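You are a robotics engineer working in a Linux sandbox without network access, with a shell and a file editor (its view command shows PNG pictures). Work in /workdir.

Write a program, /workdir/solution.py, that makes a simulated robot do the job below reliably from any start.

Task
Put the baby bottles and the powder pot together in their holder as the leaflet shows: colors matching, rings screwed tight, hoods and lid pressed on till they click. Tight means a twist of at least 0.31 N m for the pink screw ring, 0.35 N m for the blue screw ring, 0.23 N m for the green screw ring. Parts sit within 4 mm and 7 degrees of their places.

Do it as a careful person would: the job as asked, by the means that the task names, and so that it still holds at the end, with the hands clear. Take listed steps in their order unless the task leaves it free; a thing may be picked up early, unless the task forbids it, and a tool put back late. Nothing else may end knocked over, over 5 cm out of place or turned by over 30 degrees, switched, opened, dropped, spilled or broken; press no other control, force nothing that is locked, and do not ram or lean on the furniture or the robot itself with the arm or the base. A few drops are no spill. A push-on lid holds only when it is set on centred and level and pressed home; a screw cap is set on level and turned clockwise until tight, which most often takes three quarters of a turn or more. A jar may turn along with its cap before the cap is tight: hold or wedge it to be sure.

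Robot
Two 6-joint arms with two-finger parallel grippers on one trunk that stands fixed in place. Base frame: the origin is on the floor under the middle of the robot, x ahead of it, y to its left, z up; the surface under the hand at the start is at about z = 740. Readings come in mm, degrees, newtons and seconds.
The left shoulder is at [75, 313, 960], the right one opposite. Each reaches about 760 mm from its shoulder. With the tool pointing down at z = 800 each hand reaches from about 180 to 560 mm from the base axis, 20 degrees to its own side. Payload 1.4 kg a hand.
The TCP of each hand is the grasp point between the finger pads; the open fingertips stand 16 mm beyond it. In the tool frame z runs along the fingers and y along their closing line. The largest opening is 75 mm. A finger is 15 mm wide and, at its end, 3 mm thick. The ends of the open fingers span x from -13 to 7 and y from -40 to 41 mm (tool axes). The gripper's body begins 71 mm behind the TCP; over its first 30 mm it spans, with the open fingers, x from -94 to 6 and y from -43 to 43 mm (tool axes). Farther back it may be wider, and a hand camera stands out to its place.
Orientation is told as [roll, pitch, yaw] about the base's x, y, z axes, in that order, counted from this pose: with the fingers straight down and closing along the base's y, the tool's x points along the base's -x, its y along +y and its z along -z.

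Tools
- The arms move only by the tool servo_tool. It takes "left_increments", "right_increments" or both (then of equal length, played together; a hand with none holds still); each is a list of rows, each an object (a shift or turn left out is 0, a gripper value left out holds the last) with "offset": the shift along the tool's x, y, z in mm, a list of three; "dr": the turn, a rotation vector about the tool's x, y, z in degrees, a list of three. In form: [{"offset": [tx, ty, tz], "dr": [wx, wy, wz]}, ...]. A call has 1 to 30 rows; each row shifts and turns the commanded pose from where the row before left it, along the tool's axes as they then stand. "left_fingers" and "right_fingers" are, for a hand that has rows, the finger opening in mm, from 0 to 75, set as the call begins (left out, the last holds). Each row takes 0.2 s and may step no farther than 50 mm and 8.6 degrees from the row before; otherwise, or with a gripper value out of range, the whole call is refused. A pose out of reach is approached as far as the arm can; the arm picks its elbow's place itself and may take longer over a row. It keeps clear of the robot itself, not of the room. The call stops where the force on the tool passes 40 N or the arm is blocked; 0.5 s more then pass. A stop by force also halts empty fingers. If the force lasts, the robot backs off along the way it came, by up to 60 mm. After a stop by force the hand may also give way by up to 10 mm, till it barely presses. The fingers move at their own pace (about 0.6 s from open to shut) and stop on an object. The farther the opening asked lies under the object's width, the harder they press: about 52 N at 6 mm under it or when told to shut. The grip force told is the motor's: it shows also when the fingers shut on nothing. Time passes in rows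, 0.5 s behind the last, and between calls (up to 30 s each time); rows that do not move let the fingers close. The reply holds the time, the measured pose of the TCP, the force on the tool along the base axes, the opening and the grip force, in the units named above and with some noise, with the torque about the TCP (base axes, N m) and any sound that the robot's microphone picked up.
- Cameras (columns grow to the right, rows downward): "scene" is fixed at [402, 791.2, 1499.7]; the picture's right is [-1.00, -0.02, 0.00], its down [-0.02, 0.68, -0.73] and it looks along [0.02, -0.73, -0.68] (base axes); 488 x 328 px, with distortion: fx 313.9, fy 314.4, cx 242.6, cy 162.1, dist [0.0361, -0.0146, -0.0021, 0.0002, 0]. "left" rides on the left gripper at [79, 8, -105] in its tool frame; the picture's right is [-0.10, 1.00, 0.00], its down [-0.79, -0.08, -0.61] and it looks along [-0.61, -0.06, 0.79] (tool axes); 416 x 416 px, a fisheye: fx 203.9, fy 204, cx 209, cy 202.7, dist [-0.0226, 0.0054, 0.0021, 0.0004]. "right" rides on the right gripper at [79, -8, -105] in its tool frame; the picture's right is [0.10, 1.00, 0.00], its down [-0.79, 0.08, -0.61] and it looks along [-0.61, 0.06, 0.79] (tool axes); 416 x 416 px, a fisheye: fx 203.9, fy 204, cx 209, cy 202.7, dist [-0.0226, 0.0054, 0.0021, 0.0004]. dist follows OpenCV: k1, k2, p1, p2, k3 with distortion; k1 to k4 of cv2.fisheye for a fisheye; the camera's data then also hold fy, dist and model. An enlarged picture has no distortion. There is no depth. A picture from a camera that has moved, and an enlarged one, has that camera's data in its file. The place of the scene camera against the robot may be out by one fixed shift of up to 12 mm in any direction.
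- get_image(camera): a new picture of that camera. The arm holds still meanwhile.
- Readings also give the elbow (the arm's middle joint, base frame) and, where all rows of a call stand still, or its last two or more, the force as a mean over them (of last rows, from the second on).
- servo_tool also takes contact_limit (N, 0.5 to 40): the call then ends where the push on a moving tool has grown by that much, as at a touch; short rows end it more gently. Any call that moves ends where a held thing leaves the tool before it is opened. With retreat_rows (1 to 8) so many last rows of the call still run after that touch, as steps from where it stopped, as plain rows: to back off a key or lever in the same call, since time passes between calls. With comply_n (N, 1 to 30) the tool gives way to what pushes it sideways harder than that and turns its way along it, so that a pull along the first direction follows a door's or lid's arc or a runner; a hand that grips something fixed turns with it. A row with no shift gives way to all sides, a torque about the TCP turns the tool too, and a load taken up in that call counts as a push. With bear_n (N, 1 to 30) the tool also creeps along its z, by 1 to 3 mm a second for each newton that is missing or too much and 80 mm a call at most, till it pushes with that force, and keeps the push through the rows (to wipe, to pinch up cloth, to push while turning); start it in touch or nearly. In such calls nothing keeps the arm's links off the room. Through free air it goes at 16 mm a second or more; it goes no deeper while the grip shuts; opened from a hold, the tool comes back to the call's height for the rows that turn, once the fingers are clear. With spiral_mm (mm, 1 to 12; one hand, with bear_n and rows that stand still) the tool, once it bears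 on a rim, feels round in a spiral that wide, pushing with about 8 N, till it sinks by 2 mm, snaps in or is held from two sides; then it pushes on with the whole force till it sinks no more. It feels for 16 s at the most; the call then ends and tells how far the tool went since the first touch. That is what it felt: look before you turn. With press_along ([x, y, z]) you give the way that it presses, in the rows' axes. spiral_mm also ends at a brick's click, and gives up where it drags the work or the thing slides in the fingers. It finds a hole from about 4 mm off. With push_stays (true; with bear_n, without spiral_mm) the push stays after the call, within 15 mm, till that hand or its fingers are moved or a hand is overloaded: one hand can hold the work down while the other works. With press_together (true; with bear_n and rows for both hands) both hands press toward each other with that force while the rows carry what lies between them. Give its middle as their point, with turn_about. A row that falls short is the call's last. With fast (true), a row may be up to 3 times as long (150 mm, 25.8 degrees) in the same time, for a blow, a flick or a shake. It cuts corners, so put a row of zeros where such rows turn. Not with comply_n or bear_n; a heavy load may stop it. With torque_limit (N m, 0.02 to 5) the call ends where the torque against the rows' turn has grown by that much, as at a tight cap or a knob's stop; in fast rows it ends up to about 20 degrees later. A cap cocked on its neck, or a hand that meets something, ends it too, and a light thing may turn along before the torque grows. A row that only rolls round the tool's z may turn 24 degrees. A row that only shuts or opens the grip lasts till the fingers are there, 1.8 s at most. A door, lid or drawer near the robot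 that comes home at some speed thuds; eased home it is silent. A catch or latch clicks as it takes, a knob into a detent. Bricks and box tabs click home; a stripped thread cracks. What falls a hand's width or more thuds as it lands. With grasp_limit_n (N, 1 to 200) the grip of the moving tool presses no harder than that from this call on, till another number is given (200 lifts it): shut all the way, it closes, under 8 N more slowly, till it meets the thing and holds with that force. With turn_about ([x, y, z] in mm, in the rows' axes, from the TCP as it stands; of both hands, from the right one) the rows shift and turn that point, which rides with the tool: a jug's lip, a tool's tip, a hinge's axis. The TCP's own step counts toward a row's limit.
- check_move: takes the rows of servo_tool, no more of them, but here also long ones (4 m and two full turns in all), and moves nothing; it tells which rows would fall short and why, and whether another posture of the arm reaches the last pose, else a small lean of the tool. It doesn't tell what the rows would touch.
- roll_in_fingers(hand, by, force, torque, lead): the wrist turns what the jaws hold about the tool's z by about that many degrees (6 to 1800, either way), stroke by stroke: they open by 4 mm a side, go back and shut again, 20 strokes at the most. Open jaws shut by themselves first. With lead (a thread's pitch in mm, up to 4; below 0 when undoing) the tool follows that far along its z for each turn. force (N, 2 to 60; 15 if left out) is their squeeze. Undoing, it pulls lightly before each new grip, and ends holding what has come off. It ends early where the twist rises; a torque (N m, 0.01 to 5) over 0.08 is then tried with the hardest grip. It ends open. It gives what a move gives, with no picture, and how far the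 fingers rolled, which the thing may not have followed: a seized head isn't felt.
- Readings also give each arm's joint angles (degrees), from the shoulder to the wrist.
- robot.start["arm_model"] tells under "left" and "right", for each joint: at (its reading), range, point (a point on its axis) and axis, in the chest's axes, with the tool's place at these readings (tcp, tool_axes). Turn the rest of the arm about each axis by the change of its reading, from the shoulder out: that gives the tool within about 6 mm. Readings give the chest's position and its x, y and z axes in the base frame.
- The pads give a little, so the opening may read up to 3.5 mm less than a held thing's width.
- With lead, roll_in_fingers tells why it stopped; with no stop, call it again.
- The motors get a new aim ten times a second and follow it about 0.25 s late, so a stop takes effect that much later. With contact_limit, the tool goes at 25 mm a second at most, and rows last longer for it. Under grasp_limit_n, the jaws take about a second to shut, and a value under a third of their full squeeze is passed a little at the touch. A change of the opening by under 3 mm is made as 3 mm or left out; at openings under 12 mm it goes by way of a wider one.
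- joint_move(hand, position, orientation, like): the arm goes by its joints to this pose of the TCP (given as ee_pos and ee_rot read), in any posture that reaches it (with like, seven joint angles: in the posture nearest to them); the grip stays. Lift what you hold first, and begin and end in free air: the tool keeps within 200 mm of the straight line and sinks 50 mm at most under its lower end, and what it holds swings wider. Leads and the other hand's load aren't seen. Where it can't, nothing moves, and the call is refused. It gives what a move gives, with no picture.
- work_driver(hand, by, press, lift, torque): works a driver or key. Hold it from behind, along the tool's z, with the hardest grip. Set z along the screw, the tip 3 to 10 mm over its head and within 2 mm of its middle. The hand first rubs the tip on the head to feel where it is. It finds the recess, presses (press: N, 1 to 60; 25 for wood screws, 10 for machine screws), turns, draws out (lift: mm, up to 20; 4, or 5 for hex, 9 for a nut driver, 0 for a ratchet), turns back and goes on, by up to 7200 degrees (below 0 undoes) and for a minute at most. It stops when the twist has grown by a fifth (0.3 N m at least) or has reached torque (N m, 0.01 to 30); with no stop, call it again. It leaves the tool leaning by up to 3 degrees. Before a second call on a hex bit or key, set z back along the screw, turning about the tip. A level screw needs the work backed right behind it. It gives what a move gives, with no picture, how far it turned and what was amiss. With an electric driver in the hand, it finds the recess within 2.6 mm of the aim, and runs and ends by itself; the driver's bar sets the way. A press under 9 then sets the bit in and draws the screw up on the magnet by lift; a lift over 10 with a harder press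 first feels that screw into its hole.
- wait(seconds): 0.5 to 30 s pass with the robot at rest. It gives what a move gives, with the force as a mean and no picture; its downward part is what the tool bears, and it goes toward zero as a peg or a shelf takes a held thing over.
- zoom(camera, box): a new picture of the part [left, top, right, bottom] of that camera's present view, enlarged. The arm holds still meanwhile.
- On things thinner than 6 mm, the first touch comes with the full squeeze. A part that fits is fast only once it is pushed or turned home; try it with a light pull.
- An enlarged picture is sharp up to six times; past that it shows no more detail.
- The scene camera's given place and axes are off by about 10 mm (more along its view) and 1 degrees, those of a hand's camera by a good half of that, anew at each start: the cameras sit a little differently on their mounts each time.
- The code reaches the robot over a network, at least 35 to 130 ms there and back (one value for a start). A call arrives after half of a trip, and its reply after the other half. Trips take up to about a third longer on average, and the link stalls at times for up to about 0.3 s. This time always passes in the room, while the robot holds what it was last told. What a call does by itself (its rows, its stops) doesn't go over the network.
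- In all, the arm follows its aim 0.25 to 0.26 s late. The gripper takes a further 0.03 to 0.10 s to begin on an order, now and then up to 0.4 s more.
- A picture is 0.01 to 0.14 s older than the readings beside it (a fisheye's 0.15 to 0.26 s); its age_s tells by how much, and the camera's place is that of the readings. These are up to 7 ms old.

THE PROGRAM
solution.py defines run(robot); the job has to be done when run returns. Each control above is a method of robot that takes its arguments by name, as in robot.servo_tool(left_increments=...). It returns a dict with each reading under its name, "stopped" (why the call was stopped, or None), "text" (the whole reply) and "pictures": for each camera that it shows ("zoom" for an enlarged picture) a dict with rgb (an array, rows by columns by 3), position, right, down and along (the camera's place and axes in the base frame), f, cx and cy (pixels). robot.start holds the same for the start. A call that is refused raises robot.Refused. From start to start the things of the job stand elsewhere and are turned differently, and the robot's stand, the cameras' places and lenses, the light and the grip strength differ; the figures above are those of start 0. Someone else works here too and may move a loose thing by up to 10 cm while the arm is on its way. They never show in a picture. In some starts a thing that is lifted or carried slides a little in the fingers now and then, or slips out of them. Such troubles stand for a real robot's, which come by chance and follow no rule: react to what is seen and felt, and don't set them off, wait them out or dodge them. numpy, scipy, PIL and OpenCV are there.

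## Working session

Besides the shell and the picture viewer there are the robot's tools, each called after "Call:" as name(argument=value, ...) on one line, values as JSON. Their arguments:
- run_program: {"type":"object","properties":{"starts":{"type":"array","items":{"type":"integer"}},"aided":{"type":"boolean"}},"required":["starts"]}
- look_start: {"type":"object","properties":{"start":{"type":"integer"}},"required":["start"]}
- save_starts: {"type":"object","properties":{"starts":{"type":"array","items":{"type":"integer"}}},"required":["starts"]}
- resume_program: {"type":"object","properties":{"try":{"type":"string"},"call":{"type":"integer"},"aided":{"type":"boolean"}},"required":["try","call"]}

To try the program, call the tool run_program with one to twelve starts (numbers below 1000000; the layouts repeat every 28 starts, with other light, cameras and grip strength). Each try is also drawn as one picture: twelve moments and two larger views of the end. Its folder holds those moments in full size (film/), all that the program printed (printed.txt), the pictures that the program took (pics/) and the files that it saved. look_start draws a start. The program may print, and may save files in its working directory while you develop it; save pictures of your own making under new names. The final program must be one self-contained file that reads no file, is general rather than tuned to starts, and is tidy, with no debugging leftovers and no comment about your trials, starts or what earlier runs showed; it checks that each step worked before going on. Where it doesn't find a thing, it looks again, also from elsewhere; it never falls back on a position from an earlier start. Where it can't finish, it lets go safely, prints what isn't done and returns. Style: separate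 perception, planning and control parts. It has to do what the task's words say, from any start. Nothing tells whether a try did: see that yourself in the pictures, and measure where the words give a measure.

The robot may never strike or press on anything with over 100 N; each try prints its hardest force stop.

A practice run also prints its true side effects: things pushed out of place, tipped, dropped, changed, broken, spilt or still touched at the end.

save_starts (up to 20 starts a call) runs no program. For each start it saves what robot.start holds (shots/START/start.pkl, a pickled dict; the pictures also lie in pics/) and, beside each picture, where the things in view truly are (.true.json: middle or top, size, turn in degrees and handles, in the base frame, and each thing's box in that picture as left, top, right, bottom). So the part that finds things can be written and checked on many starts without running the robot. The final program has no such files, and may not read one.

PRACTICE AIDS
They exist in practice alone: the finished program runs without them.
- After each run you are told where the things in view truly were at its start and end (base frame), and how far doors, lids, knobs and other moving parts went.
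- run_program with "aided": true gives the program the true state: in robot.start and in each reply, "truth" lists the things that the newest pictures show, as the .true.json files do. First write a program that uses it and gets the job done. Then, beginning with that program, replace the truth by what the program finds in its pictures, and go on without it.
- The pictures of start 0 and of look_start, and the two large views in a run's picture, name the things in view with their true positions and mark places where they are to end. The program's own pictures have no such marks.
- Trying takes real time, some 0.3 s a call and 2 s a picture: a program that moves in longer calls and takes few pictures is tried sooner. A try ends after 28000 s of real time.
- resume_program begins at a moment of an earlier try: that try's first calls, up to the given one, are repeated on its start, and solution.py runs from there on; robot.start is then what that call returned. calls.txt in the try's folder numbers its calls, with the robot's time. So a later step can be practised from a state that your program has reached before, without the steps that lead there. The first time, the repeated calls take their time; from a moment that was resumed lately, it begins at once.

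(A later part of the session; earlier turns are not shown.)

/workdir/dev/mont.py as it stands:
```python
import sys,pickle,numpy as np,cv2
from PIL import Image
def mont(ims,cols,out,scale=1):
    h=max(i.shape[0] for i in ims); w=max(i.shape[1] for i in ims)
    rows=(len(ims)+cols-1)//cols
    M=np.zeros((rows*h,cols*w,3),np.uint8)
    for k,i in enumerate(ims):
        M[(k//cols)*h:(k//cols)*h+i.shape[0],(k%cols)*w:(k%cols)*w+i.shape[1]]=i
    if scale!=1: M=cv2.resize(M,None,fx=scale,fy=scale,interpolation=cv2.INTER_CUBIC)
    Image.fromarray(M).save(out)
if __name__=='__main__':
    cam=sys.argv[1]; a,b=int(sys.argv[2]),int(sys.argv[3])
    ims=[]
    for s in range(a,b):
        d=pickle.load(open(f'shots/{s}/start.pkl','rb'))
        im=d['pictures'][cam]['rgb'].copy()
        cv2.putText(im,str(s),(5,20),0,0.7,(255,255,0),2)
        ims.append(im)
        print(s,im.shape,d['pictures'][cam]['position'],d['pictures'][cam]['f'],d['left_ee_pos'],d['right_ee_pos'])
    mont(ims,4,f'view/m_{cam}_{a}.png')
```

```bash
cd /workdir; cat src/a_geometry.py src/b_models.py
```

```text
"""Assembles a baby bottle set in its holder with two soft-jointed arms.

Sections: geometry, models, perception, planning, control and the job itself.
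Lengths are in mm, angles in degrees, poses are 4 x 4 matrices in the base frame.
"""
import itertools
from collections import Counter
from contextlib import suppress
from dataclasses import dataclass, replace

import cv2
import numpy as np
from scipy import ndimage
from scipy.linalg import block_diag
from scipy.optimize import least_squares
from scipy.spatial import ConvexHull
from scipy.spatial.transform import Rotation

# =============================================================================
# Geometry
# =============================================================================

X, Y, Z = np.eye(3)
TABLE = 740.0
SIDE = {"left": 1, "right": -1}
DOWN = np.diag([-1.0, 1.0, -1.0])

UPPER_ARM = 264.0
FOREARM = np.array([245.0, 0.0, 60.0])
WRIST_LINK = 74.0
WRIST_TO_TCP = np.array([44.0, 0.0, 166.3])
JOINT_MIN = np.array([-148.0, -88.0, 14.0, -88.0, 2.0, -118.0])
JOINT_MAX = np.array([173.0, 118.0, 175.0, 88.0, 178.0, 118.0])


def unit(v):
    v = np.asarray(v, float)
    return v / np.maximum(np.linalg.norm(v, axis=-1, keepdims=True), 1e-12)


def length(v):
    return np.linalg.norm(v, axis=-1)


def wrap(angle):
    return (angle + 180.0) % 360.0 - 180.0


def heading(v):
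    return np.degrees(np.arctan2(v[..., 1], v[..., 0]))


def direction(angle):
    a = np.radians(angle)
    return np.stack([np.cos(a), np.sin(a), 0.0 * a], -1)


def angle_between(a, b):
    return np.degrees(np.arccos(np.clip(np.sum(unit(a) * unit(b), -1), -1, 1)))


def flat(v):
    return np.asarray(v, float) * [1.0, 1.0, 0.0]


def ramp(x, low, high):
    return np.clip((x - low) / (high - low), 0.0, 1.0)


def about(axis, angle):
    """Rotations about the coordinate axis 0, 1 or 2; the angle may be an array."""
    a = np.radians(np.asarray(angle, float))
    i, j = (axis + 1) % 3, (axis + 2) % 3
    m = np.zeros(a.shape + (3, 3))
    m[..., axis, axis] = 1.0
    m[..., i, i] = m[..., j, j] = np.cos(a)
    m[..., j, i] = np.sin(a)
    m[..., i, j] = -np.sin(a)
    return m


def turn(vector):
    return Rotation.from_rotvec(vector, degrees=True).as_matrix()


def turn_vector(matrix):
    return Rotation.from_matrix(matrix).as_rotvec(degrees=True)


def align(a, b):
    """The smallest rotation that takes direction a to direction b."""
    return turn(unit(np.cross(a, b) + [1e-10, 0, 0]) * angle_between(a, b)[..., None])


def pose(position=(0.0, 0.0, 0.0), rotation=np.eye(3)):
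    position, rotation = np.asarray(position, float), np.asarray(rotation, float)
    t = np.zeros(np.broadcast_shapes(position.shape[:-1], rotation.shape[:-2]) + (4, 4))
    t[..., :3, :3], t[..., :3, 3], t[..., 3, 3] = rotation, position, 1.0
    return t


def rotated(rotation, v):
    return np.einsum("...ij,...j->...i", rotation, v)


def inverse(t):
    back = np.swapaxes(t[..., :3, :3], -1, -2)
    return pose(-rotated(back, t[..., :3, 3]), back)


def apply(t, points):
    """One point or a list of points, moved by one pose or by each of several."""
    points = np.asarray(points, float)
    moved = points @ np.swapaxes(t[..., :3, :3], -1, -2)
    return moved + (t[..., :3, 3] if points.ndim == 1 else t[..., None, :3, 3])


def shifted(t, offset):
    return pose(t[..., :3, 3] + offset, t[..., :3, :3])


def turned(t, rotation, centre):
    return pose(centre + rotated(rotation, t[..., :3, 3] - centre), rotation @ t[..., :3, :3])


def blend(a, b, share):
    """Poses on the straight way from a to b."""
    share = np.asarray(share, float)[..., None]
    swing = turn_vector(a[:3, :3].T @ b[:3, :3])
    return pose(a[:3, 3] + share * (b[:3, 3] - a[:3, 3]), a[:3, :3] @ turn(share * swing))


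def tool_rotation(yaw, lean):
    """Fingers closing level; a positive lean swings them away from the camera's side."""
    return about(2, yaw) @ about(1, -np.asarray(lean, float)) @ DOWN


def arm_base(hand):
    return np.array([60.0, 300.0 * SIDE[hand], 960.0])


def arm_chain(hand, q):
    """Tool pose, joint origins and joint axes for one or many sets of joint angles."""
    s, q = SIDE[hand], np.asarray(q, float)
    r1 = about(2, -s * q[..., 0])
    r2 = r1 @ about(1, q[..., 1])
    r3 = r2 @ about(1, q[..., 2] - 90)
    r4 = r3 @ about(1, q[..., 3] - 90)
    r5 = r4 @ about(0, s * (q[..., 4] - 90))
    tool = r5 @ about(2, s * q[..., 5]) @ DOWN
    shoulder = arm_base(hand) + 20.0 * r1[..., 0]
    elbow = shoulder + UPPER_ARM * r2[..., 2]
    knuckle = elbow + r3 @ FOREARM
    wrist = knuckle - WRIST_LINK * r4[..., 2]
    origins = np.stack([arm_base(hand) + 0 * wrist, shoulder, elbow, knuckle, wrist, wrist], -2)
    pitch = r1[..., 1]
    axes = np.stack([-s * r1[..., 2], pitch, pitch, pitch, s * r4[..., 0], s * r5[..., 2]], -2)
    return pose(wrist + tool @ WRIST_TO_TCP, tool), origins, axes


def forward(hand, q):
    return arm_chain(hand, q)[0]


def inverse_kinematics(hand, t):
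    """Joint angles for one or many tool poses; NaN where the arm is too short."""
    s, r = SIDE[hand], t[..., :3, :3]
    wrist = t[..., :3, 3] - r @ WRIST_TO_TCP - arm_base(hand)
    azimuth = heading(wrist)
    local = about(2, -azimuth) @ r
    pitch = np.degrees(np.arctan2(local[..., 0, 2], local[..., 2, 2])) % 360
    swing = np.degrees(np.arcsin(np.clip(local[..., 1, 2], -1, 1)))
    roll = heading((about(0, -swing) @ about(1, 180 - pitch) @ local @ DOWN)[..., 0])
    out = length(wrist[..., :2]) - 20.0 - WRIST_LINK * np.sin(np.radians(pitch))
    up = wrist[..., 2] - WRIST_LINK * np.cos(np.radians(pitch))
    fore = length(FOREARM)
    cosine = (out ** 2 + up ** 2 - UPPER_ARM ** 2 - fore ** 2) / (2 * UPPER_ARM * fore)
    bend = np.arccos(np.where(np.abs(cosine) <= 1, cosine, np.nan))
    q2 = np.degrees(np.arctan2(out, up) - np.arctan2(fore * np.sin(bend), UPPER_ARM + fore * cosine))
    q3 = np.degrees(bend + np.arctan2(FOREARM[2], FOREARM[0]))
    return np.stack([-s * azimuth, q2, q3, pitch - q2 - q3, 90 + s * swing, s * roll], -1)


def joint_room(q):
    """Degrees left to the nearest joint limit; negative where the pose is out of reach."""
    return np.nan_to_num(np.minimum(q - JOINT_MIN, JOINT_MAX - q).min(-1), nan=-99.0)


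def jacobian(hand, q, point=None):
    """Shift of a point on the tool and turn of the tool, per degree of each joint."""
    tool, origins, axes = arm_chain(hand, q)
    point = tool[:3, 3] if point is None else point
    return np.vstack([np.radians(1.0) * np.cross(axes, point - origins).T, axes.T])


def gravity_load(hand, q):
    """Rough torque in N m that the arm's own weight puts on each joint."""
    tool, origins, axes = arm_chain(hand, q)
    o = np.moveaxis(origins, -2, 0)
    masses = [((o[1] + o[2]) / 2, 1.4), ((o[2] + o[3]) / 2, 1.0), (o[3], 0.45), (o[4], 0.4),
              (apply(tool, [-44.0, 0.0, -100.0]), 0.8)]
    load = np.zeros(np.shape(q))
    for link, (centre, mass) in enumerate(masses, 2):
        moment = np.cross(centre[..., None, :] - origins, -9.81e-3 * mass * Z)
        load[..., :link] += np.sum(moment * axes, -1)[..., :link]
    return load


# =============================================================================
# Models of the parts and of the gripper
# =============================================================================

def box(xs, ys, zs):
    return list(itertools.product(xs, ys, zs))


def along(corners, spacing):
    """Points about evenly spread along a polyline, with its direction at each."""
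    corners = np.asarray(corners, float)
    points, tangents = [], []
    for a, b in zip(corners, corners[1:]):
        count = max(1, int(round(length(b - a) / spacing)))
        points.append(a + np.outer((np.arange(count) + 0.5) / count, b - a))
        tangents.append(np.tile(unit(b - a), (count, 1)))
    return np.vstack(points), np.vstack(tangents)


class Shape:
    """A body of revolution. Its profile runs (radius, height) from the bottom, round the outside.

    painted lists the profile's segments that bear the part's colour (all, if left out), faint those on which it
    only shows from close by. The largest patch of that colour has its middle at the height mark and shows an area
    of about patch mm2; vivid tells how saturated it looks. bulk is the profile of what else must not be touched.
    soft is the width at which a part is gripped that gives in the fingers.
    """
    HALO = 50
    SWELL = 1.012   # colours bleed, so that a part looks a little wider than it is

    def __init__(self, profile, patch, mark, painted=None, faint=(), centre=None, bulk=(), vivid=1.0, soft=0.0):
        self.profile = np.array(profile, float) * [self.SWELL, 1.0]
        self.start, self.end = self.profile[:-1], self.profile[1:]
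        step = unit(self.end - self.start)
        self.normal = np.c_[step[:, 1], -step[:, 0]]
        count = len(self.start)
        self.painted = np.isin(np.arange(count), range(count) if painted is None else painted)
        self.faint = np.isin(np.arange(count), faint)
        self.radius, self.height = self.profile.max(0)
        self.middle, self.span = self.height / 2 * Z, np.hypot(self.radius, self.height / 2)
        self.patch, self.mark, self.vivid, self.soft = patch, mark * Z, vivid, soft
        self.centre = (self.height / 2 if centre is None else centre) * Z
        rim = np.vstack([along(line, 0.5)[0] for line in (profile, bulk) if len(line)])
        widths = np.full(int(self.height) + 2 * self.HALO, -1.0)
        np.maximum.at(widths, np.round(rim[:, 1]).astype(int) + self.HALO, rim[:, 0])
        self.reach = widths.max()
        self.distances = ndimage.distance_transform_edt(np.arange(self.reach + self.HALO) > widths[:, None] + 0.5)
        levels = np.flatnonzero(widths >= 0)
        levels = np.unique(np.r_[levels[::15], levels[-1], np.flatnonzero(widths == self.reach)[[0, -1]]])
        self.skin = np.vstack([widths[z] * direction(np.arange(0, 360, 30)) + (z - self.HALO) * Z for z in levels])

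    def distance(self, points):
        """About how far points in the shape's own frame lie from it."""
        z, r = points[..., 2] + self.HALO + 0.5, np.hypot(points[..., 0], points[..., 1]) + 0.5
        near_z, near_r = np.clip(z, 0, len(self.distances) - 1), np.minimum(r, self.distances.shape[1] - 1)
        return self.distances[near_z.astype(int), near_r.astype(int)] + np.maximum(np.abs(z - near_z), r - near_r)

    def hit(self, eye, rays):
        """For each ray from the eye: its multiple at the first hit (inf if none) and the segment."""
        (r0, z0), (r1, z1) = self.start.T, self.end.T
        level = z0 == z1
        slope = (r1 - r0) / np.where(level, 1.0, z1 - z0)
        rise = np.where(np.abs(rays[:, 2:]) < 1e-9, 1e-9, rays[:, 2:])
        at_eye = r0 + slope * (eye[2] - z0)
        a = np.sum(rays[:, :2] ** 2, 1)[:, None] - (slope * rise) ** 2
        b = (rays[:, :2] @ eye[:2])[:, None] - slope * rise * at_eye
        c = eye[:2] @ eye[:2] - at_eye ** 2
        root = np.sqrt(np.where(b * b - a * c >= 0, b * b - a * c, np.nan))
        a = np.where(np.abs(a) < 1e-12, 1e-12, a)
        t = np.stack([(-b - root) / a, (-b + root) / a])
        z = eye[2] + t * rise
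        t = np.where((t > 0) & ((z - z0) * (z - z1) <= 0), t, np.inf).min(0)
        plane = (z0 - eye[2]) / rise
        r = np.hypot(eye[0] + plane * rays[:, :1], eye[1] + plane * rays[:, 1:2])
        t = np.where(level, np.where((plane > 0) & ((r - r0) * (r - r1) <= 0), plane, np.inf), t)
        return t.min(1), t.argmin(1)

    def edges(self, eye, spacing):
        """Points and tangents of the rims and outlines that may show from the eye."""
        points, tangents = [], []
        for i in range(1, len(self.start)):
            r, z = self.profile[i]
            before, after = self.normal[i - 1], self.normal[i]
            ring = direction(np.linspace(0, 360, int(np.clip(6.3 * r / spacing, 8, 90)), endpoint=False))
            rim = r * ring + z * Z
            sight = eye - rim
            faces = [n[0] * np.sum(ring * sight, 1) + n[1] * sight[:, 2] > 0 for n in (before, after)]
            marked = before @ after < 0.75 or self.painted[i - 1] != self.painted[i]
            shows = (faces[0] != faces[1]) | (faces[0] & marked)
            points.append(rim[shows])
            tangents.append(np.cross(Z, ring[shows]))
        for a, b, n in zip(self.start, self.end, self.normal):
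            if n[0] < 0.05:
                continue
            cosine = (n[0] * a[0] + n[1] * (a[1] - eye[2])) / (n[0] * max(length(eye[:2]), 1e-6))
            count = int(min(length(b - a) / spacing, 30))
            if abs(cosine) < 1 and count:
                r, z = (a + np.outer((np.arange(count) + 0.5) / count, b - a)).T
                for sign in (-1, 1):
                    out = direction(heading(eye) + sign * np.degrees(np.arccos(cosine)))
                    points.append(np.outer(r, out) + np.outer(z, Z))
                    tangents.append(np.tile(unit((b - a)[0] * out + (b - a)[1] * Z), (count, 1)))
        return np.vstack(points), np.vstack(tangents)


# A feeder is a bottle with its vent, teat and ring on, once the ring is screwed down.
SHAPES = {
    "bottle": Shape([(0, 0), (24.4, 0), (25.9, 1.5), (25.9, 11.5), (26.1, 18.5), (26, 70.2), (26.1, 81.7),
                     (26, 85.5), (17.9, 98), (17.9, 112), (15.9, 112), (15.9, 98), (0, 98)],
                    560, 76, painted=[3, 5], centre=80, bulk=[(26, 0), (26, 92)], vivid=0.6),
    "pot": Shape([(0, 0), (24.5, 0), (26, 1.5), (26, 52), (21.8, 52), (21.8, 61), (18.6, 61), (18.6, 52),
                  (0, 52)], 3200, 32, centre=50),
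    "vent": Shape([(0, 0), (2.5, 0.6), (3.9, 3.3), (3.9, 79.3), (11.1, 79.3), (14.1, 85), (17, 85), (17, 90),
                   (8.55, 90), (8.55, 98.2), (7.2, 100.2), (0, 100.2)], 1050, 72, centre=87.5),
    "teat": Shape([(0, 0), (17.5, 0), (17.5, 2.5), (13.4, 2.5), (13.4, 12), (12.4, 15.7), (10, 19.5), (7, 23),
                   (5.5, 27), (5.1, 28.5), (5.6, 31.5), (3.5, 36), (0, 36)],
                  700, 11, painted=range(3, 12), faint=range(3), centre=8, soft=27.1),
    "ring": Shape([(19, 0), (26, 0), (26, 13.3), (21.9, 13.3), (21.9, 21.5), (14.3, 21.5), (14.3, 13.3),
                   (19, 13.3), (19, 0)], 1900, 11, centre=15),
    "feeder": Shape([(0, 0), (24.4, 0), (25.9, 1.5), (25.9, 11.5), (26.1, 18.5), (26, 70.2), (26.1, 81.7), (26, 85.5),
                     (17.9, 98), (17.9, 101.3), (26, 101.3), (26, 114.6), (21.9, 114.6), (21.9, 122.8), (13.4, 122.8),
                     (13.4, 129), (10, 136.5), (5.5, 144), (5.6, 148.5), (3.5, 153), (0, 153)],
                    1500, 112, painted=[3, 5, 9, 10, 11, 12, 13], centre=108, bulk=[(26, 0), (26, 110)], vivid=0.7),
    "hood": Shape([(0, 0), (26, 0), (25.4, 41), (23, 43), (12, 44.5), (0, 45)], 3000, 23, centre=30, soft=50.8),
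    "lid": Shape([(0, 0), (26, 0), (26, 11), (25, 12), (0, 12)], 2200, 6),
    "well": Shape([(27.2, 0), (32, 0), (32, 26), (30, 26), (27.2, 23.5), (27.2, 0)], 2200, 13, centre=20,
                  bulk=[(50, -8), (50, 0)]),
}
PLATE = 8.0
WELL_PITCH = 80.0
WELL_ORDER = ("pink", "blue", "green", "yellow")
WELL_OFFSETS = WELL_PITCH * (np.arange(4) - 1.5)
BOTTLE_COLOURS = WELL_ORDER[:3]
# The leaflet's order, and how high over its well's floor each part ends.
SEATS = {"pot": 0.0, "bottle": 0.0, "vent": 27.0, "teat": 117.0, "feeder": 0.0, "ring": 101.3, "lid": 52.0,
         "hood": 114.6}
STEPS = list(SEATS)
STACKS = {**dict.fromkeys(BOTTLE_COLOURS, ("bottle", "vent", "teat", "ring", "hood")), "yellow": ("pot", "lid")}
OWN_COLOURS = {"pot": "cream", "vent": "teal", "teat": "amber"}


def kit(stacks):
    """The kind and colour of each part that the stacks are made of."""
    return [(kind, OWN_COLOURS.get(kind, colour)) for colour, kinds in stacks.items() for kind in ("well", *kinds)]


KIT = kit(STACKS)


@dataclass(eq=False)
class Part:
    """A thing of the set. Its pose's z runs along its axis; well is the one that it sits in, once it does."""
    kind: str
    colour: str
    pose: np.ndarray
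    well: "Part" = None

    @property
    def shape(self):
        return SHAPES[self.kind]

    @property
    def foot(self):
        return self.pose[:3, 3]

    @property
    def centre(self):
        return apply(self.pose, self.shape.centre)

    @property
    def axis(self):
        return self.pose[:3, 2]

    @property
    def skin(self):
        return apply(self.pose, self.shape.skin)

    @property
    def name(self):
        return f"{self.colour} {self.kind}"

    @property
    def loose(self):
        return self.kind != "well" and self.well is None

    @property
    def frame(self):
        """The pose with its y level, and upright if it nearly is. A well keeps its x along the holder."""
        if self.axis[2] > 0.97:
            return pose(self.centre - self.shape.centre, about(2, heading(self.pose[:3, 0]) * (self.kind == "well")))
        return pose(self.foot, about(2, heading(self.axis)) @ about(1, angle_between(self.axis, Z)))

    def at(self, place, fixed=False):
        """A copy at another pose; a fixed one doesn't count as loose."""
        return Part(self.kind, self.colour, place, self.well or (self if fixed else None))

    def seated(self, well):
        return Part(self.kind, self.colour, pose(well.foot + SEATS[self.kind] * Z), well)


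class Block:
    """A convex body, given by its corners."""

    def __init__(self, corners):
        self.middle = np.mean(corners, 0)
        self.span = length(corners - self.middle).max()
        self.planes = np.unique(ConvexHull(corners).equations.round(6), axis=0)

    def hit(self, eye, rays):
        toward = rays @ self.planes[:, :3].T
        t = -(self.planes[:, :3] @ eye + self.planes[:, 3]) / np.where(np.abs(toward) < 1e-9, 1e-9, toward)
        enter, leave = np.where(toward < 0, t, -np.inf).max(1), np.where(toward >= 0, t, np.inf).min(1)
        return np.where((enter < leave) & (enter > 0), enter, np.inf), np.zeros(len(rays), int)


# One finger in tool axes, with y counted outward from its pad. The edges are those that its camera sees.
FINGER_EDGES = ([(-45.3, 1.9, -30), (-35.1, 1.2, -19), (-25, 0.5, -8), (-17.8, 0, 0), (-13.4, 0, 5), (-7.9, 0, 12)],
                [(7.5, 0.5, 13), (7.5, 2, 13)],
                [(7.5, 2.5, 11), (7.7, 3.5, 4), (7.4, 5, -3), (7.4, 6.7, -13), (8.3, 12, -28), (8.2, 18.3, -43)])
FINGER_PIECES = (box([-8, 8], [-0.3, 3], [14]) + box([-30, 8], [-0.3, 7.2], [-13]),
                 box([-30, 8], [0, 7.2], [-13]) + box([-96, 9], [1, 28], [-58, -72]) + box([-96], [1, 12], [-46]))
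PALM = (Block(box([-96, 10], [-48, 48], [-103, -62])), Block(box([-75, -12], [-32, 32], [-230, -100])))
FINGERTIP = 15.0
WIDEST = 75.0


def finger_points(points, opening):
    """Points of one finger as they lie on both fingers at an opening."""
    shifted_out = np.asarray(points, float) + opening / 2 * Y
    return np.vstack([shifted_out, shifted_out * [1, -1, 1]])


def gripper_blocks(opening):
    pieces = [half for piece in FINGER_PIECES for half in np.split(finger_points(piece, opening), 2)]
    return [Block(piece) for piece in pieces] + list(PALM)


# Sections of a finger as (z, lowest x, thickness).
FINGER_SECTIONS = ((FINGERTIP, -7, 2.5), (7, -12, 3), (-2, -19, 5), (-11, -28, 6.5), (-20, -36, 9), (-30, -45, 12),
                   (-35, -62, 14), (-40, -79, 17), (-46, -96, 20), (-58, -96, 28))


def body_distance(points):
    """About how far points lie from the robot's mast, from its deck and from the bases of its arms."""
    x, y, z = np.moveaxis(points, -1, 0)
    deck, base = np.stack([x - 176, z - 854]), np.stack([np.hypot(x - 60, np.abs(y) - 300) - 72, z - 1000])
    return np.min([x - 110] + [np.hypot(*np.maximum(d, 0)) + np.minimum(d.max(0), 0) for d in (deck, base)], 0)


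def gripper_balls(hand, opening):
    """Middles (tool axes) and radii of balls that together stand for the fingers, palm, wrist and camera."""
    finger = [(x, y, z) for z, low, thickness in FINGER_SECTIONS
              for x in np.linspace(low, 8, int((8 - low) / 13) + 2) for y in (0, thickness)]
    palm = box(np.linspace(-86, 0, 6), np.linspace(-38, 38, 5), [-72, -93])
    wrist = box([-44], [0], [-125, -166, -200])
    camera = [(x, 8 * SIDE[hand], -126) for x in (15, 35, 55)] + [(82, 8 * SIDE[hand], -122)]
    radii = 2 * len(finger) * [0] + len(palm) * [11] + len(wrist) * [38] + [14, 14, 14, 18]
    return np.vstack([finger_points(finger, opening), palm, wrist, camera]), np.array(radii, float)
```

```bash
cd /workdir; cat src/g_closeup.py src/d_calibration.py; cat dev/build.sh dev/fh.py dev/pl.py; ls dev
```

```text
# =============================================================================
# Perception: close looks and things that have moved
# =============================================================================

def framing(lens, camera, parts, margin):
    """The square of a camera's view that holds the parts, with a margin in mm."""
    points = apply(inverse(camera), np.vstack([part.skin for part in parts]))
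    pixels = lens.project(points)
    low, high = pixels.min(0), pixels.max(0)
    half = np.clip(max(high - low) / 2 + margin * lens.focal[0] / length(points.mean(0)), 35, 130)
    middle = np.clip((low + high) / 2, half, lens.size - half)
    return np.round(np.r_[middle - half, middle + half]).astype(int).tolist()


def grounded(part):
    """The part's pose, put on the table if it is seen in it or barely over it."""
    gap = part.skin[:, 2].min() - TABLE
    return shifted(part.pose, -gap * Z) if gap < 4 else part.pose


def shift_all(parts, motion):
    for part in parts:
        part.pose = pose(apply(motion, part.foot), turn(turn_vector(motion[:3, :3] @ part.pose[:3, :3])))


def level_part(motion, point):
    """What a motion does within the table's plane, at a point."""
    return shifted(turned(pose(), about(2, heading(motion[:3, 0])), point), flat(apply(motion, point) - point))


def fit_tilted(picture, part, others, search, spread, tilt, axes=np.eye(3), pivot=None):
    """The part as it is fitted with the given freedom, and the score of that."""
    for _ in range(3 if part.kind == "vent" else 1):   # seen end on, a vent shows its tilt only faintly
        fit = fit_parts(picture, [part], search, spread, tilt, others, axes, pivot)
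        part = part.at(fit.motion @ part.pose)
    return part, float(np.sqrt(fit.quality * overlap(picture, part, others)))


def fit_held(picture, part, others):
    """The part as it truly sits between the fingers, where it may have slid, swung and been squashed."""
    axes, pivot = picture.tool[:3, :3], apply(picture.tool, 8.0 * Z)
    across = axes[:, 1] @ part.pose[:3, :3]
    give = np.clip(1 - picture.opening / part.shape.soft, 0, 0.3) if part.shape.soft else 0.0
    squash = pose(rotation=np.eye(3) - give * np.outer(across, across))

    def fitted(angle, search, spread, swing):
        guess = part.at(turned(part.pose, turn(angle * axes[:, 1]), pivot) @ squash)
        found, score = fit_tilted(picture, guess, others, search, spread, swing, axes, pivot)
        return part.at(found.pose @ np.linalg.inv(squash)), score

    vent = part.kind == "vent"
    best = fitted(0, 6.0, (3, 1, 2), 12.0 if vent else (0.7, 3, 0.7))
    for angle in (0, -12, 12, -26, 26):
        if best[1] < 0.6:
            found, score = fitted(angle, 16.0, (10, 1, 10), 12.0 if vent else (2, 6, 2))
            best = max(best, (found, score - 0.15), key=lambda option: option[1])
    return best


def fit_seated(picture, part, others):
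    """The part as it sits on its stack, maybe askew, and the score of that."""
    best = fit_tilted(picture, part, others, 9.0, (6, 6, 4), (3, 3, 0))
    for angle in range(0, 360, 60):
        if best[1] < 0.55:
            guess = part.at(shifted(turned(part.pose, turn(22 * direction(angle)), part.foot), 6 * Z))
            found, score = fit_tilted(picture, guess, others, 14.0, (10, 10, 5), (9, 9, 0))
            best = max(best, (found, score - 0.08), key=lambda option: option[1])
    return best


def rim_search(picture, wells):
    """The motion that best lays the wells' rims on their colours, within a hand's width of where they were."""
    cell, middle, azimuth = 4.0, np.mean([well.foot for well in wells], 0), heading(wells[0].pose[:3, 0])
    line = cell * np.arange(-70, 71)
    pixels = picture.pixels(middle + np.reshape(box(line, line, [wells[0].shape.height]), (len(line), -1, 3)))
    rim = (np.abs(np.hypot(*np.indices((19, 19)) - 9) * cell - 30) < 2.6).astype(np.float32)
    moves = np.array(box(line[42:-42], line[42:-42], np.arange(-60.0, 61.0, 3.0)))
    scores = 0.0
    for well, offset in zip(wells, WELL_OFFSETS):
        match = cv2.filter2D(sample(picture.paint(well), pixels) * picture.lens.covers(pixels), -1, rim)
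        at = np.round((moves + offset * direction(azimuth + moves[:, 2]))[:, :2] / cell).astype(int) + 70
        scores = scores + match[at[:, 0], at[:, 1]]
    move = moves[scores.argmax()]
    return shifted(turned(pose(), about(2, move[2]), middle), flat(move))


def follow_holder(picture, fixed, others):
    """Moves the wells and what is in them to where the picture shows them; tells if they may be lost."""
    wells = [part for part in fixed if part.kind == "well"]
    middle = np.mean([well.foot for well in wells], 0)

    def fitted(motion):
        moved = [part.at(motion @ part.pose) for part in fixed]
        fit = fit_parts(picture, [p for p in moved if p.kind == "well"], 9.0, (15, 15, 2), (0, 0, 4),
                        others + [p for p in moved if p.kind != "well"])
        return fit.quality, level_part(fit.motion @ motion, middle)

    shown = sum(outline(picture, well, others + [p for p in fixed if p is not well]).share
                for well in wells if length(well.foot - picture.eye) < 430 and picture.sees(well.centre, -20))
    if shown < 1.2:
        return False
    quality, motion = fitted(pose())
    if quality < 0.45:
        second = fitted(rim_search(picture, wells))
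        quality, motion = second if second[0] > quality + 0.12 else (quality, motion)
    if quality > 0.4:
        shift_all(fixed, motion)
    return quality < 0.25


def follow_part(picture, part, others):
    """Moves a loose part to where the picture shows it; tells if it is gone from its place to nowhere in view."""
    if (length(part.centre - picture.eye) > 430 or not picture.sees(part.centre, 15)
            or outline(picture, part, others).share < 0.7):
        return False
    best = judge(picture, part, 8.0, others, 2.0)
    if best.score < 0.45:
        near = [s for s in detect(picture, [(part.kind, part.colour)], others, True)
                if length(s.part.centre - part.centre) < 150 and s.score > max(0.55, best.score + 0.2)]
        best = max([best] + near, key=lambda sighting: sighting.score)
    if best.score > 0.55 and length(flat(best.part.centre - part.centre)) > 5:
        part.pose = grounded(best.part)
    return best.score < 0.15


def review(picture, parts, carried):
    """Brings the parts' places up to date with a wide picture, and tells which ones it misses."""
    fixed = [part for part in parts if not part.loose and part not in carried]
    gone = fixed if fixed and follow_holder(picture, fixed, [p for p in parts if p not in fixed]) else []
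    return gone + [part for part in parts if part.loose and part not in carried
                   and follow_part(picture, part, [p for p in parts if p is not part])]


# =============================================================================
# Perception: where the hands and their cameras truly are
# =============================================================================

def camera_pose(data):
    u, _, v = np.linalg.svd(np.c_[data["right"], data["down"], data["along"]])
    return pose(data["position"], u @ v)


def wood_tint(pictures):
    """The colour of the table ahead of the robot, in log-chroma. It stands in for a grey card."""
    ahead = np.array(box(np.arange(380, 620, 6.0), np.arange(-220, 220, 6.0), [TABLE]))
    pixels = [(picture, picture.pixels(ahead)) for picture in pictures]
    rgb = np.vstack([sample(picture.rgb, at[:, None])[picture.lens.covers(at), 0] for picture, at in pixels])
    chroma = log_chroma(rgb)
    warm = (np.abs(chroma[:, 0] - 0.25) < 0.2) & (np.abs(chroma[:, 1] + 0.4) < 0.28) & (rgb.mean(1) > 60)
    return np.median(chroma[warm], 0) if warm.sum() > 500 else WOOD_TINT


def fit_mount(nominal, shots):
    """The camera's pose on the tool, from pictures of the empty fingers given as (data, opening)."""
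    points, tangents = (np.vstack(v) for v in zip(*(along(edge, 1.5) for edge in FINGER_EDGES)))
    tangents = np.vstack([tangents, tangents * [-1, 1, -1]])
    views = [(Lens(data), cv2.GaussianBlur(data["rgb"].max(-1).astype(np.float32), (0, 0), 0.6),
              finger_points(points, opening)) for data, opening in shots]

    def mount(x):
        return pose(nominal[:3, 3] + x[:3], turn(x[3:]) @ nominal[:3, :3])

    def seen(x, lens, edge):
        pixels = lens.project(apply(inverse(mount(x)), edge))
        ahead = lens.project(apply(inverse(mount(x)), edge + 0.1 * tangents))
        return pixels, unit(ahead - pixels)[:, ::-1] * [1, -1]

    def contrast(x):
        lens, light, edge = views[0]
        pixels, normals = seen(x, lens, edge)
        inside, outside = (sample(light, (pixels + k * normals)[:, None]) + 10 for k in (-3, 3))
        return np.mean(np.log(outside / inside))

    shifts = box(np.arange(-14, 15, 2.0), np.arange(-14, 15, 2.0), np.arange(-15, 16, 5.0))
    x = max((np.r_[nominal[:3, :3] @ shift, 0, 0, 0] for shift in shifts), key=contrast)
    for reach in (8, 6, 4, 3, 3):
        found = []
        for lens, light, edge in views:
            pixels, normals = seen(x, lens, edge)
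            offsets = np.arange(-reach - 1, reach + 1.01, 0.25)
            line = sample(light, pixels[:, None] + offsets[:, None] * normals[:, None])
            rise = line[:, 8:] - line[:, :-8]
            best, rows = rise.argmax(1), np.arange(len(edge))
            weight = ramp(rise[rows, best], 12, 35) * (line[rows, np.maximum(best - 2, 0)] < 85) * lens.covers(pixels)
            found.append((pixels + offsets[best + 4][:, None] * normals, normals, weight / 0.7))

        def misfit(v):
            misses = [np.sum((seen(v, lens, edge)[0] - at) * normals, 1) * weight
                      for (lens, _, edge), (at, normals, weight) in zip(views, found)]
            return np.concatenate(misses + [v / [5, 5, 5, 0.4, 0.4, 0.4]])

        x = least_squares(misfit, x, loss="soft_l1").x
    return mount(x)


class ArmModel:
    """Turns joint readings into the tool's true pose and back; it also knows its camera's mount and tint.

    The errors are, in turn: joint offsets, joint sag per N m, the base's shift and lean, the tool's shift and lean.
    """
    USUAL = np.array([0, 0, 0, 0, 0, 0, 0, 0.03, 0, 0.3, 0, 0, 0, 0, 0, 0, 0, 0, 0, 0, 0, 0, 0, 0], float)
    SPREAD = np.array([0.7, 0.8, 1.2, 2.2, 2.2, 2.2, 0.01, 0.04, 0.15, 0.4, 0.5, 0.01,
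                       10, 8, 5, 0.2, 0.4, 0.01, 1, 1, 2, 0.3, 0.3, 0.3])
    PLAY = np.array([0.16, 0.045, 0.025, 0.05, 0.06, 0.06])

    def __init__(self, hand, mount):
        self.hand, self.mount = hand, mount
        self.errors, self.tint = self.USUAL.copy(), WOOD_TINT

    def joint_error(self, q, slack):
        return self.errors[:6] + self.errors[6:12] * gravity_load(self.hand, q) - self.PLAY * slack

    def ends(self):
        base = turned(pose(), turn(self.errors[15:18]), arm_base(self.hand))
        return shifted(base, self.errors[12:15]), pose(self.errors[18:21], turn(self.errors[21:24]))

    def tool(self, q, slack=0.0):
        base, tip = self.ends()
        return base @ forward(self.hand, q + self.joint_error(q, slack)) @ tip

    def joints(self, tool, slack=0.0):
        base, tip = self.ends()
        q = inverse_kinematics(self.hand, inverse(base) @ tool @ inverse(tip))
        return q - self.joint_error(q - self.errors[:6], slack)
#!/bin/bash
# usage: build.sh [extra files]
cd /workdir; cat src/[a-y]_*.py "$@" > solution.py; python3 -c "import ast;ast.parse(open('solution.py').read())" && wc -l solution.py
import sys,re,glob,numpy as np
V=lambda s:np.array([float(x) for x in s.split()])
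H={'bottle':(72,8,0),'pot':(40,8,30),'teat':(9,10.5,6),'ring':(7,10.5,2.5),'feeder':(107.5,8,96),'hood':(24,6,10),'lid':(7,10.5,2.5)}
C={'bottle':80,'pot':50,'teat':8,'ring':15,'feeder':108,'hood':30,'lid':6}
for pat in sys.argv[2:]:
  for f in sorted(glob.glob(f'/workdir/runs/{pat}*/log.txt')):
    L=open(f).read().split('\n')
    for i,l in enumerate(L):
        m=re.search(r'take [LR] Carry\(\w+ \w+ (\w+)@\[(.*?)\]/(\d+) lean (-?\d+)',l)
        if not m or m[1] not in H: continue
        k=m[1]; lean=float(m[4]); blk='\n'.join(L[i:i+22])
        j=re.search(r'judge pic\d+ Sight \S+ \w+ \w+@\[(.*?)\]',blk); c=re.search(r'centre \[(.*?)\] -> \[(.*?)\] (\d)',blk); g=re.search(r'grasp_limit_n=\S+ \S+ T\[(.*?)\]',blk)
        h=re.search(r'inside \[(.*?)\] axis \[(.*?)\]',blk); ft=re.findall(r'fit_tilted pic\d+ .*? d\[(.*?)\] score (\S+)',blk[:h.start()] if h else '')
        if not (j and c and g and ft): continue
        a,d,fl=H[k]; r=np.radians(lean); z=V(j[1])[2]-C[k]+max(a,fl+(15-d)*np.cos(r)+8*abs(np.sin(r)))+d*np.cos(r)
        rise=V(g[1])[2]-(z-V(c[2])[2]); dd=V(ft[0][0]); sc=max(float(x[1]) for x in ft)
        if max(abs(rise),np.linalg.norm(dd),abs(V(c[2])[2]))>float(sys.argv[1]) or sc<0.6: print(f.split('/')[-2],k,V(j[1])[:2].round(),'lean',lean,'zmiss',-V(c[1])[2],-V(c[2])[2],'n',c[3],'rise %.1f'%rise,'first fit',dd,ft[0][1],len(ft),sc)
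from lib import *
def setup(s):
    arms,pics=load_survey(s,cal=True); P=old_parts(s); f=f'/workdir/dev/room{s}.pkl'
    if os.path.exists(f):
        room=Room.__new__(Room); room.__dict__=pickle.load(open(f,'rb')); room.forget(P)
    else:
        room=Room(pics,P); pickle.dump(room.__dict__|{'distances':None},open(f,'wb'))
    for p in P:
        if p.kind=='vent' and p.centre[2]<757.3: p.pose=shifted(p.pose,(757.3-p.centre[2])*Z)
    return Planner({h:a.model for h,a in arms.items()},room,P)
def lean_of(T): return np.degrees(np.arctan2(-T[2,0],-T[2,2]))*-1*-1
def simulate(s,verbose=False):
    t0=time.time(); pl=setup(s); log=[]; n=[0]; Q={h:pl.models[h].joints(pose([230,470*SIDE[h],1000],tool_rotation(0,0))) for h in SIDE}
    def do(c,tag):
        p=c.part; H=c.handling; m=pl.models[c.hand]; T=p.frame@c.grasp; n[0]+=1
        load=pl.wells if p.kind=='well' else [p]
        a=m.joints(shifted(T,approach_height(p)*Z)); b=m.joints(shifted(c.end,(H.lift if c.goal.well else approach_height(c.goal))*Z))
        pl.route(c.hand,Q[c.hand],a,H.opening,pl.parts,np.zeros((0,3)))
        pl.route(c.hand,a,b,H.width,pl.others(*load),apply(inverse(T),np.vstack([x.skin for x in load]))); Q[c.hand]=b
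        ln=lambda T:np.degrees(np.arcsin(-T[2,0]))
        log.append('%s%s:%s%s(%d,%d|%.0f)'%(tag,c.hand[0].upper(),p.colour[0],p.kind+'*'*(H is not HANDLING[p.kind]),ln(T),ln(c.end),c.cost)+('' if c.goal.well else '>%d,%d'%tuple(c.goal.centre[:2])))
        M=c.goal.pose@inverse(p.pose)
        for x in load: x.pose=M@x.pose
        p.well=c.goal.well
    try:
        for _ in range(12):
            c=pl.holder_carry()
            if not c: break
            do(c,'h')
        for _ in range(12):
            c=pl.rescue()
            if not c: break
            do(c,'r')
        for kind in STEPS:
            while True:
                left=[p for p in pl.parts if p.kind==kind and p.loose]
                if not left: break
                p=min(left,key=lambda p:strain(p.centre).min()); hops=0
                while p.loose:
                    log.append('?'+p.name); c=pl.next_carry(p,hops); log.pop(); do(c,''); hops+=c.part is p
                    if n[0]>60: raise Mishap('loop')
                if kind=='ring':
                    h,st=pl.stroke(p); log.append('[%s %d@%d]'%(h[0],10*len(st)-10,np.degrees(np.arcsin(-st[0][2,0]))))
                    w=p.well; fd=Part('feeder',p.colour,pose()).seated(w); pl.parts[:]=pl.others(*pl.stack(w)[1:])+[fd]; pl.stacks[p.colour]=('feeder','hood')
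                    c=pl.lifting(fd); log.append('[lift %s %s %d|%.0f]'%(c.hand[0],c.part.kind,np.degrees(np.arcsin(-c.end[2,0])),c.cost))
        res='ok'
    except Mishap as e: res='FAIL '+str(e)+' '+' '.join(log[-2:])
    print(s,res,n[0],'carries %.0fs'%(time.time()-t0),' '.join(l for l in log if verbose or 'well' in l or l[0]=='['),flush=True)
    return pl
if __name__=='__main__':
    for s in map(int,sys.argv[2:]): simulate(s,sys.argv[1]=='v')
b.py
band.py
bb.py
bias.py
build.sh
cal2.pkl
cal20.pkl
cal8.pkl
calb2.pkl
calb20.pkl
calb8.pkl
col.py
e1.py
e2.py
e3.py
e4.py
ed.py
fh.py
fing.py
fm.py
fr.py
frp.py
hs.py
hue.pkl
hue.py
k.py
kin0.py
lay.py
lg.sh
lib.py
lk.py
miss.py
mm.py
mont.py
mt.py
mt2.py
mt3.py
near.py
o1.txt
o2.txt
o3.txt
o4.txt
pl.py
pnp.py
prof.py
rect.py
reg.py
reg2.py
reg3.py
rel.py
rel2.py
repnp.py
rm.py
rm2.py
room0.pkl
room1.pkl
room10.pkl
room11.pkl
room12.pkl
room13.pkl
room14.pkl
room15.pkl
room16.pkl
room17.pkl
room18.pkl
room19.pkl
room2.pkl
room20.pkl
room21.pkl
room22.pkl
room23.pkl
room24.pkl
room25.pkl
room26.pkl
room27.pkl
room3.pkl
room4.pkl
room5.pkl
room6.pkl
room7.pkl
room8.pkl
room9.pkl
roomview.py
ss.py
stand.py
stat.py
stock0.pkl
stock1.pkl
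stock10.pkl
stock11.pkl
stock12.pkl
stock13.pkl
stock14.pkl
stock15.pkl
stock16.pkl
stock17.pkl
stock18.pkl
stock19.pkl
stock2.pkl
stock20.pkl
stock21.pkl
stock22.pkl
stock23.pkl
stock24.pkl
stock25.pkl
stock26.pkl
stock27.pkl
stock3.pkl
stock4.pkl
stock5.pkl
stock6.pkl
stock7.pkl
stock8.pkl
stock9.pkl
sv.py
t1.py
t10.py
t11.py
t12.py
t13.py
t14.py
t15.py
t16.py
t17.py
t18.py
t19.py
t2.py
t3.py
t4.py
t5.py
t6.py
t7.py
t8.py
t9.py
top.py
tw.sh
v.py
vents.pkl
why.py
```

```bash
cd /workdir; cat dev/lib.py dev/ed.py dev/lg.sh dev/ss.py; W=190 dev/lg.sh 045_start20 "can't be reached" 14 1 2 2>/dev/null
```

```text
import glob,pickle,sys,json,time,os
for f in sorted(glob.glob('/workdir/src/[a-y]_*.py')): exec(compile(open(f).read(),f,'exec'))
np.set_printoptions(precision=2,suppress=True,linewidth=200)
from mont import mont
from PIL import Image
campose=camera_pose
def truth_parts(T):
    out=[]
    for t in T:
        n=t['name']; p=np.array(t['centre']); col=n.split()[0]; p0=np.array([p[0],p[1],t['foot_top_z'][0]])
        if 'holder' in n:
            for i,c in enumerate(WELL_ORDER): out.append(('well',c,pose(p0+direction(t['yaw'])*(i-1.5)*WELL_PITCH+PLATE*Z)))
        elif 'baby' in n: out.append(('bottle',col,pose(p0)))
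        elif 'ring' in n: out.append(('ring',col,pose(p0)))
        elif 'hood' in n: out.append(('hood',col,pose(p0)))
        elif 'teat' in n: out.append(('teat','amber',pose(p0)))
        elif 'lid' in n: out.append(('lid','yellow',pose(p0)))
        elif 'pot' in n: out.append(('pot','cream',pose(p0)))
    return out
def draw(pic,parts,k=2,img=None,others=(),txt=None):
    im=cv2.resize(np.clip(pic.rgb,0,255).astype(np.uint8),None,fx=k,fy=k,interpolation=cv2.INTER_CUBIC) if img is None else img
    for i,part in enumerate(parts):
        if not pic.sees(part.centre,-40): continue
        e=outline(pic,part,[p for p in others if p is not part])
        for p,c in zip(e.pixels,e.coloured):
            x,y=(p+.5)*k-.5; cv2.circle(im,(int(round(x*8)),int(round(y*8))),5,(255,0,0) if c else (0,255,255),-1,cv2.LINE_AA,3)
        if len(e.pixels) and txt: cv2.putText(im,txt[i],tuple((e.pixels.min(0)*k).astype(int)),0,0.4,(255,255,0))
    return im
def things(s):
    seen={}
    for c in ('scene','left','right'):
        for t in json.load(open(f'/workdir/shots/{s%28}/pics/000_{c}.true.json'))['things']:
            seen[(t['name'],tuple(t['centre']))]=t
    return list(seen.values())
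class FakeArm: pass
def load_survey(s,run=None,cal=False):
    run=run or [r for r in ('011','023','024') if glob.glob(f'/workdir/runs/{r}_start{s}/log.pkl')][0]
    L=pickle.load(open(f'/workdir/runs/{run}_start{s}/log.pkl','rb')); pics=[]; arms={}
    for h in SIDE:
        l=[x for x in L if x['h']==h]; st=l[0]
        nominal=inverse(forward(h,st['q']))@camera_pose(st['pic'])
        old=pickle.load(open(f'/workdir/dev/stock{s}.pkl','rb'))[0][h]
        a=FakeArm(); a.model=ArmModel(h,old[1]); a.nominal=nominal
        if cal: a.model.errors=old[0].copy()
        arms[h]=a
        for x in l:
            if x['tag']=='survey' or x['tag']=='start':
                a.q,a.slack,a.opening=x['q'],x['slack'],x['w']; pics.append(Picture(x['pic'],a))
    for a in arms.values(): a.model.tint=wood_tint([p for p in pics if p.model is a.model])
    return arms,pics
def truth_list(s):
    out=[(k,c,apply(p,SHAPES[k].centre)) for k,c,p in truth_parts(things(s))]
    for t in things(s):
        if 'vent' in t['name']: out.append(('vent','teal',np.array(t['centre'],float)))
    return out
def old_parts(s): return [Part(*p) for p in pickle.load(open(f'/workdir/dev/stock{s}.pkl','rb'))[1]]
def gauge(parts,s):
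    """similarity-free offset field: returns function truth->model"""
    A=[];B=[]
    for p in parts:
        for k,c,x in truth_list(s):
            if (k,c)==(p.kind,p.colour) and k in('ring','hood','well','bottle','pot') and length(x-p.centre)<40: A.append(x[:2]);B.append(p.centre[:2])
    A,B=np.array(A),np.array(B); a,b=A.mean(0),B.mean(0); u,_,v=np.linalg.svd((B-b).T@(A-a)); R=np.eye(3); R[:2,:2]=u@v
    return pose(np.r_[b,0]-R@np.r_[a,0],R)
def looks(run):
    f=open((glob.glob(f"/workdir/runs/{run}/looks.pkl")+glob.glob(f"/workdir/runs/{run}*/looks.pkl"))[0],'rb'); out=[]
    while True:
        try: out.append(pickle.load(f))
        except EOFError: return out
def mk_model(d):
    m=ArmModel.__new__(ArmModel); m.__dict__.update(d); return m
def mk_parts(L):
    P=[Part(*p[:3]) for p in L]
    for p,l in zip(P,L): p.well=None if l[3] is None else P[l[3]]
    return P
def revive(x):
    a=FakeArm(); a.model=mk_model(x['model']); a.q,a.slack,a.opening=x['q'],x['slack'],x['w']
    d=dict(x['data']); d['rgb']=cv2.imdecode(d['rgb'],1); return Picture(d,a),mk_parts(x['parts'])
def state(run,call):
    folder=glob.glob(f'/workdir/runs/{run}*')[0]; st=pickle.load(open(f'{folder}/state_{call}.pkl','rb'))
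    room=Room.__new__(Room); room.__dict__=pickle.load(open(f'{folder}/room.pkl','rb'))
    pl=Planner({h:mk_model(a['model']) for h,a in st['arms'].items()},room,mk_parts(st['parts'])); pl.front=st['front']
    return pl,st
def sub(f,a,b,n=1):
    f={'a':'a_geometry','b':'b_models','c':'c_vision','d':'d_calibration','e':'e_search','f':'f_room','g':'g_closeup','h':'h_plan','i':'i_control','j':'j_job'}.get(f) and '/workdir/src/%s.py'%{'a':'a_geometry','b':'b_models','c':'c_vision','d':'d_calibration','e':'e_search','f':'f_room','g':'g_closeup','h':'h_plan','i':'i_control','j':'j_job'}[f] or f
    s=open(f).read(); assert s.count(a)==n,(f,a,s.count(a)); open(f,'w').write(s.replace(a,b))
#!/bin/bash
# lg.sh run pattern before after [max]; only the best of several fits of one picture is shown
f=/workdir/runs/$1/log.txt; [ -f $f ] || f=$(ls /workdir/runs/$1*/log.txt | head -1)
python3 - "$f" <<'P' | grep -m${5:-1} -B$3 -A$4 -E "$2" | cut -c1-${W:-200}
import sys,re
L=[re.sub(r' M \[[^]]*\]|(left|right)_fingers=0|\.0\b|array','',re.sub(r' +',' ',l).replace('[ ','[').replace(' ]',']')).replace('grasp_limit_n','g').replace('fit_tilted','ft').strip() for l in open(sys.argv[1])]
out=[]
for l in L:
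    m=re.search(r'~ ft (pic\d+).*score (\S+)',l)
    if m and out:
        p=re.search(r'~ ft (pic\d+).*score (\S+)',out[-1])
        if p and p[1]==m[1]:
            if float(m[2])>float(p[2]): out[-1]=l
            out[-1]=out[-1].rstrip('+')+'+'
            continue
    out.append(l)
try: print('\n'.join(out))
except BrokenPipeError: pass
P
import sys; sys.path.insert(0,'/workdir/dev')
from lib import *
ims=[]
L=looks(sys.argv[1])
for n in sys.argv[2:]:
    x=[l for l in L if l['n']==int(n)][0]; pic,P=revive(x)
    pl=Planner({},None,P)
    well=min(pl.wells,key=lambda w: length(pic.pixels(pl.stack(w)[-1].centre)-pic.lens.size/2))
    stack=[p for p in pl.stack(well)]
    if x['held'] is not None: stack=[p for p in stack if p is not P[x['held']]]
    bare = stack[-1].kind in ("well", "bottle"); shown = stack if bare else stack[1:]; others=pl.others(*shown)
    fit = fit_parts(pic, shown, 10.0, (10, 10, 2.0), 0.0 if bare else (1.5, 1.5, 0), others)
    moved=[p.at(fit.motion@p.pose) for p in shown]
    print(n,'%.2f'%fit.quality,(moved[-1].centre-shown[-1].centre).round(1),moved[-1].centre.round(1),'%.2f'%overlap(pic,moved[-1],others))
    ims.append(draw(pic,moved,k=500/pic.rgb.shape[1],others=others+moved)[:500,:500])
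while len(ims)%3 and len(ims)>3: ims.append(0*ims[0])
Image.fromarray(np.vstack([np.hstack(ims[i:i+3]) for i in range(0,len(ims),3)])).save('/workdir/view/a.png')
1021.1 #572 press -> True
1024.6 #575 === step, cpu 134
1024.6 #575 take L Carry(left pink hood@[522.9 169.3 770.]/0 lean 18 -> seat [388. -86. 893.] lean 18 cost 1.5)
1034.1 #581 ~ judge pic154 Sight 0.96 pink hood@[522.6 172.2 774.1]/0 d[-0.4 2.9 4.1] [pink bottle hood [523, 172, 762] yaw -131 tilt 0 z[740, 785]]
1037.5 #583 centre [1.2 2.7 -2.1] -> [-0.1 0.2 -2.3] 1
1040.1 #584 . l 6 g=40  T[521.3 173.3 776.3] yaw -10 lean 18 F [-0.1, -0.01, -0.07] w 45.4
1041.8 #585 take -> True
1041.8 #585 seat L pink well@[387.6 -86.4 768.]/0
1041.8 #585 sight_seat L pink well@[387.6 -86.4 768.]/0
1045.7 #587 look_at_held L
1045.7 #588 ~ ft pic156 pink hood@[345.2 -110.9 957.]/4 d[0.2 -0.4 0.4] score 0.89 [pink bottle hood [348, -112, 944] yaw -169 tilt 2 z[921, 968]]
1045.7 #588 look_at_held -> None inside [6.5 -0.2 31.3] axis [-26. 0. -97.]
1045.7 #589 ~ fit_parts pic157 ['feeder'] Fit q0.86 s0.82 d[-2. 4.1 4.]
1045.7 #589 ~ overlap feeder 0.77
1045.7 #589 MISHAP its place can't be reached
1045.7 #589 MISHAP its place can't be reached
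1045.7 #589 let_go
```

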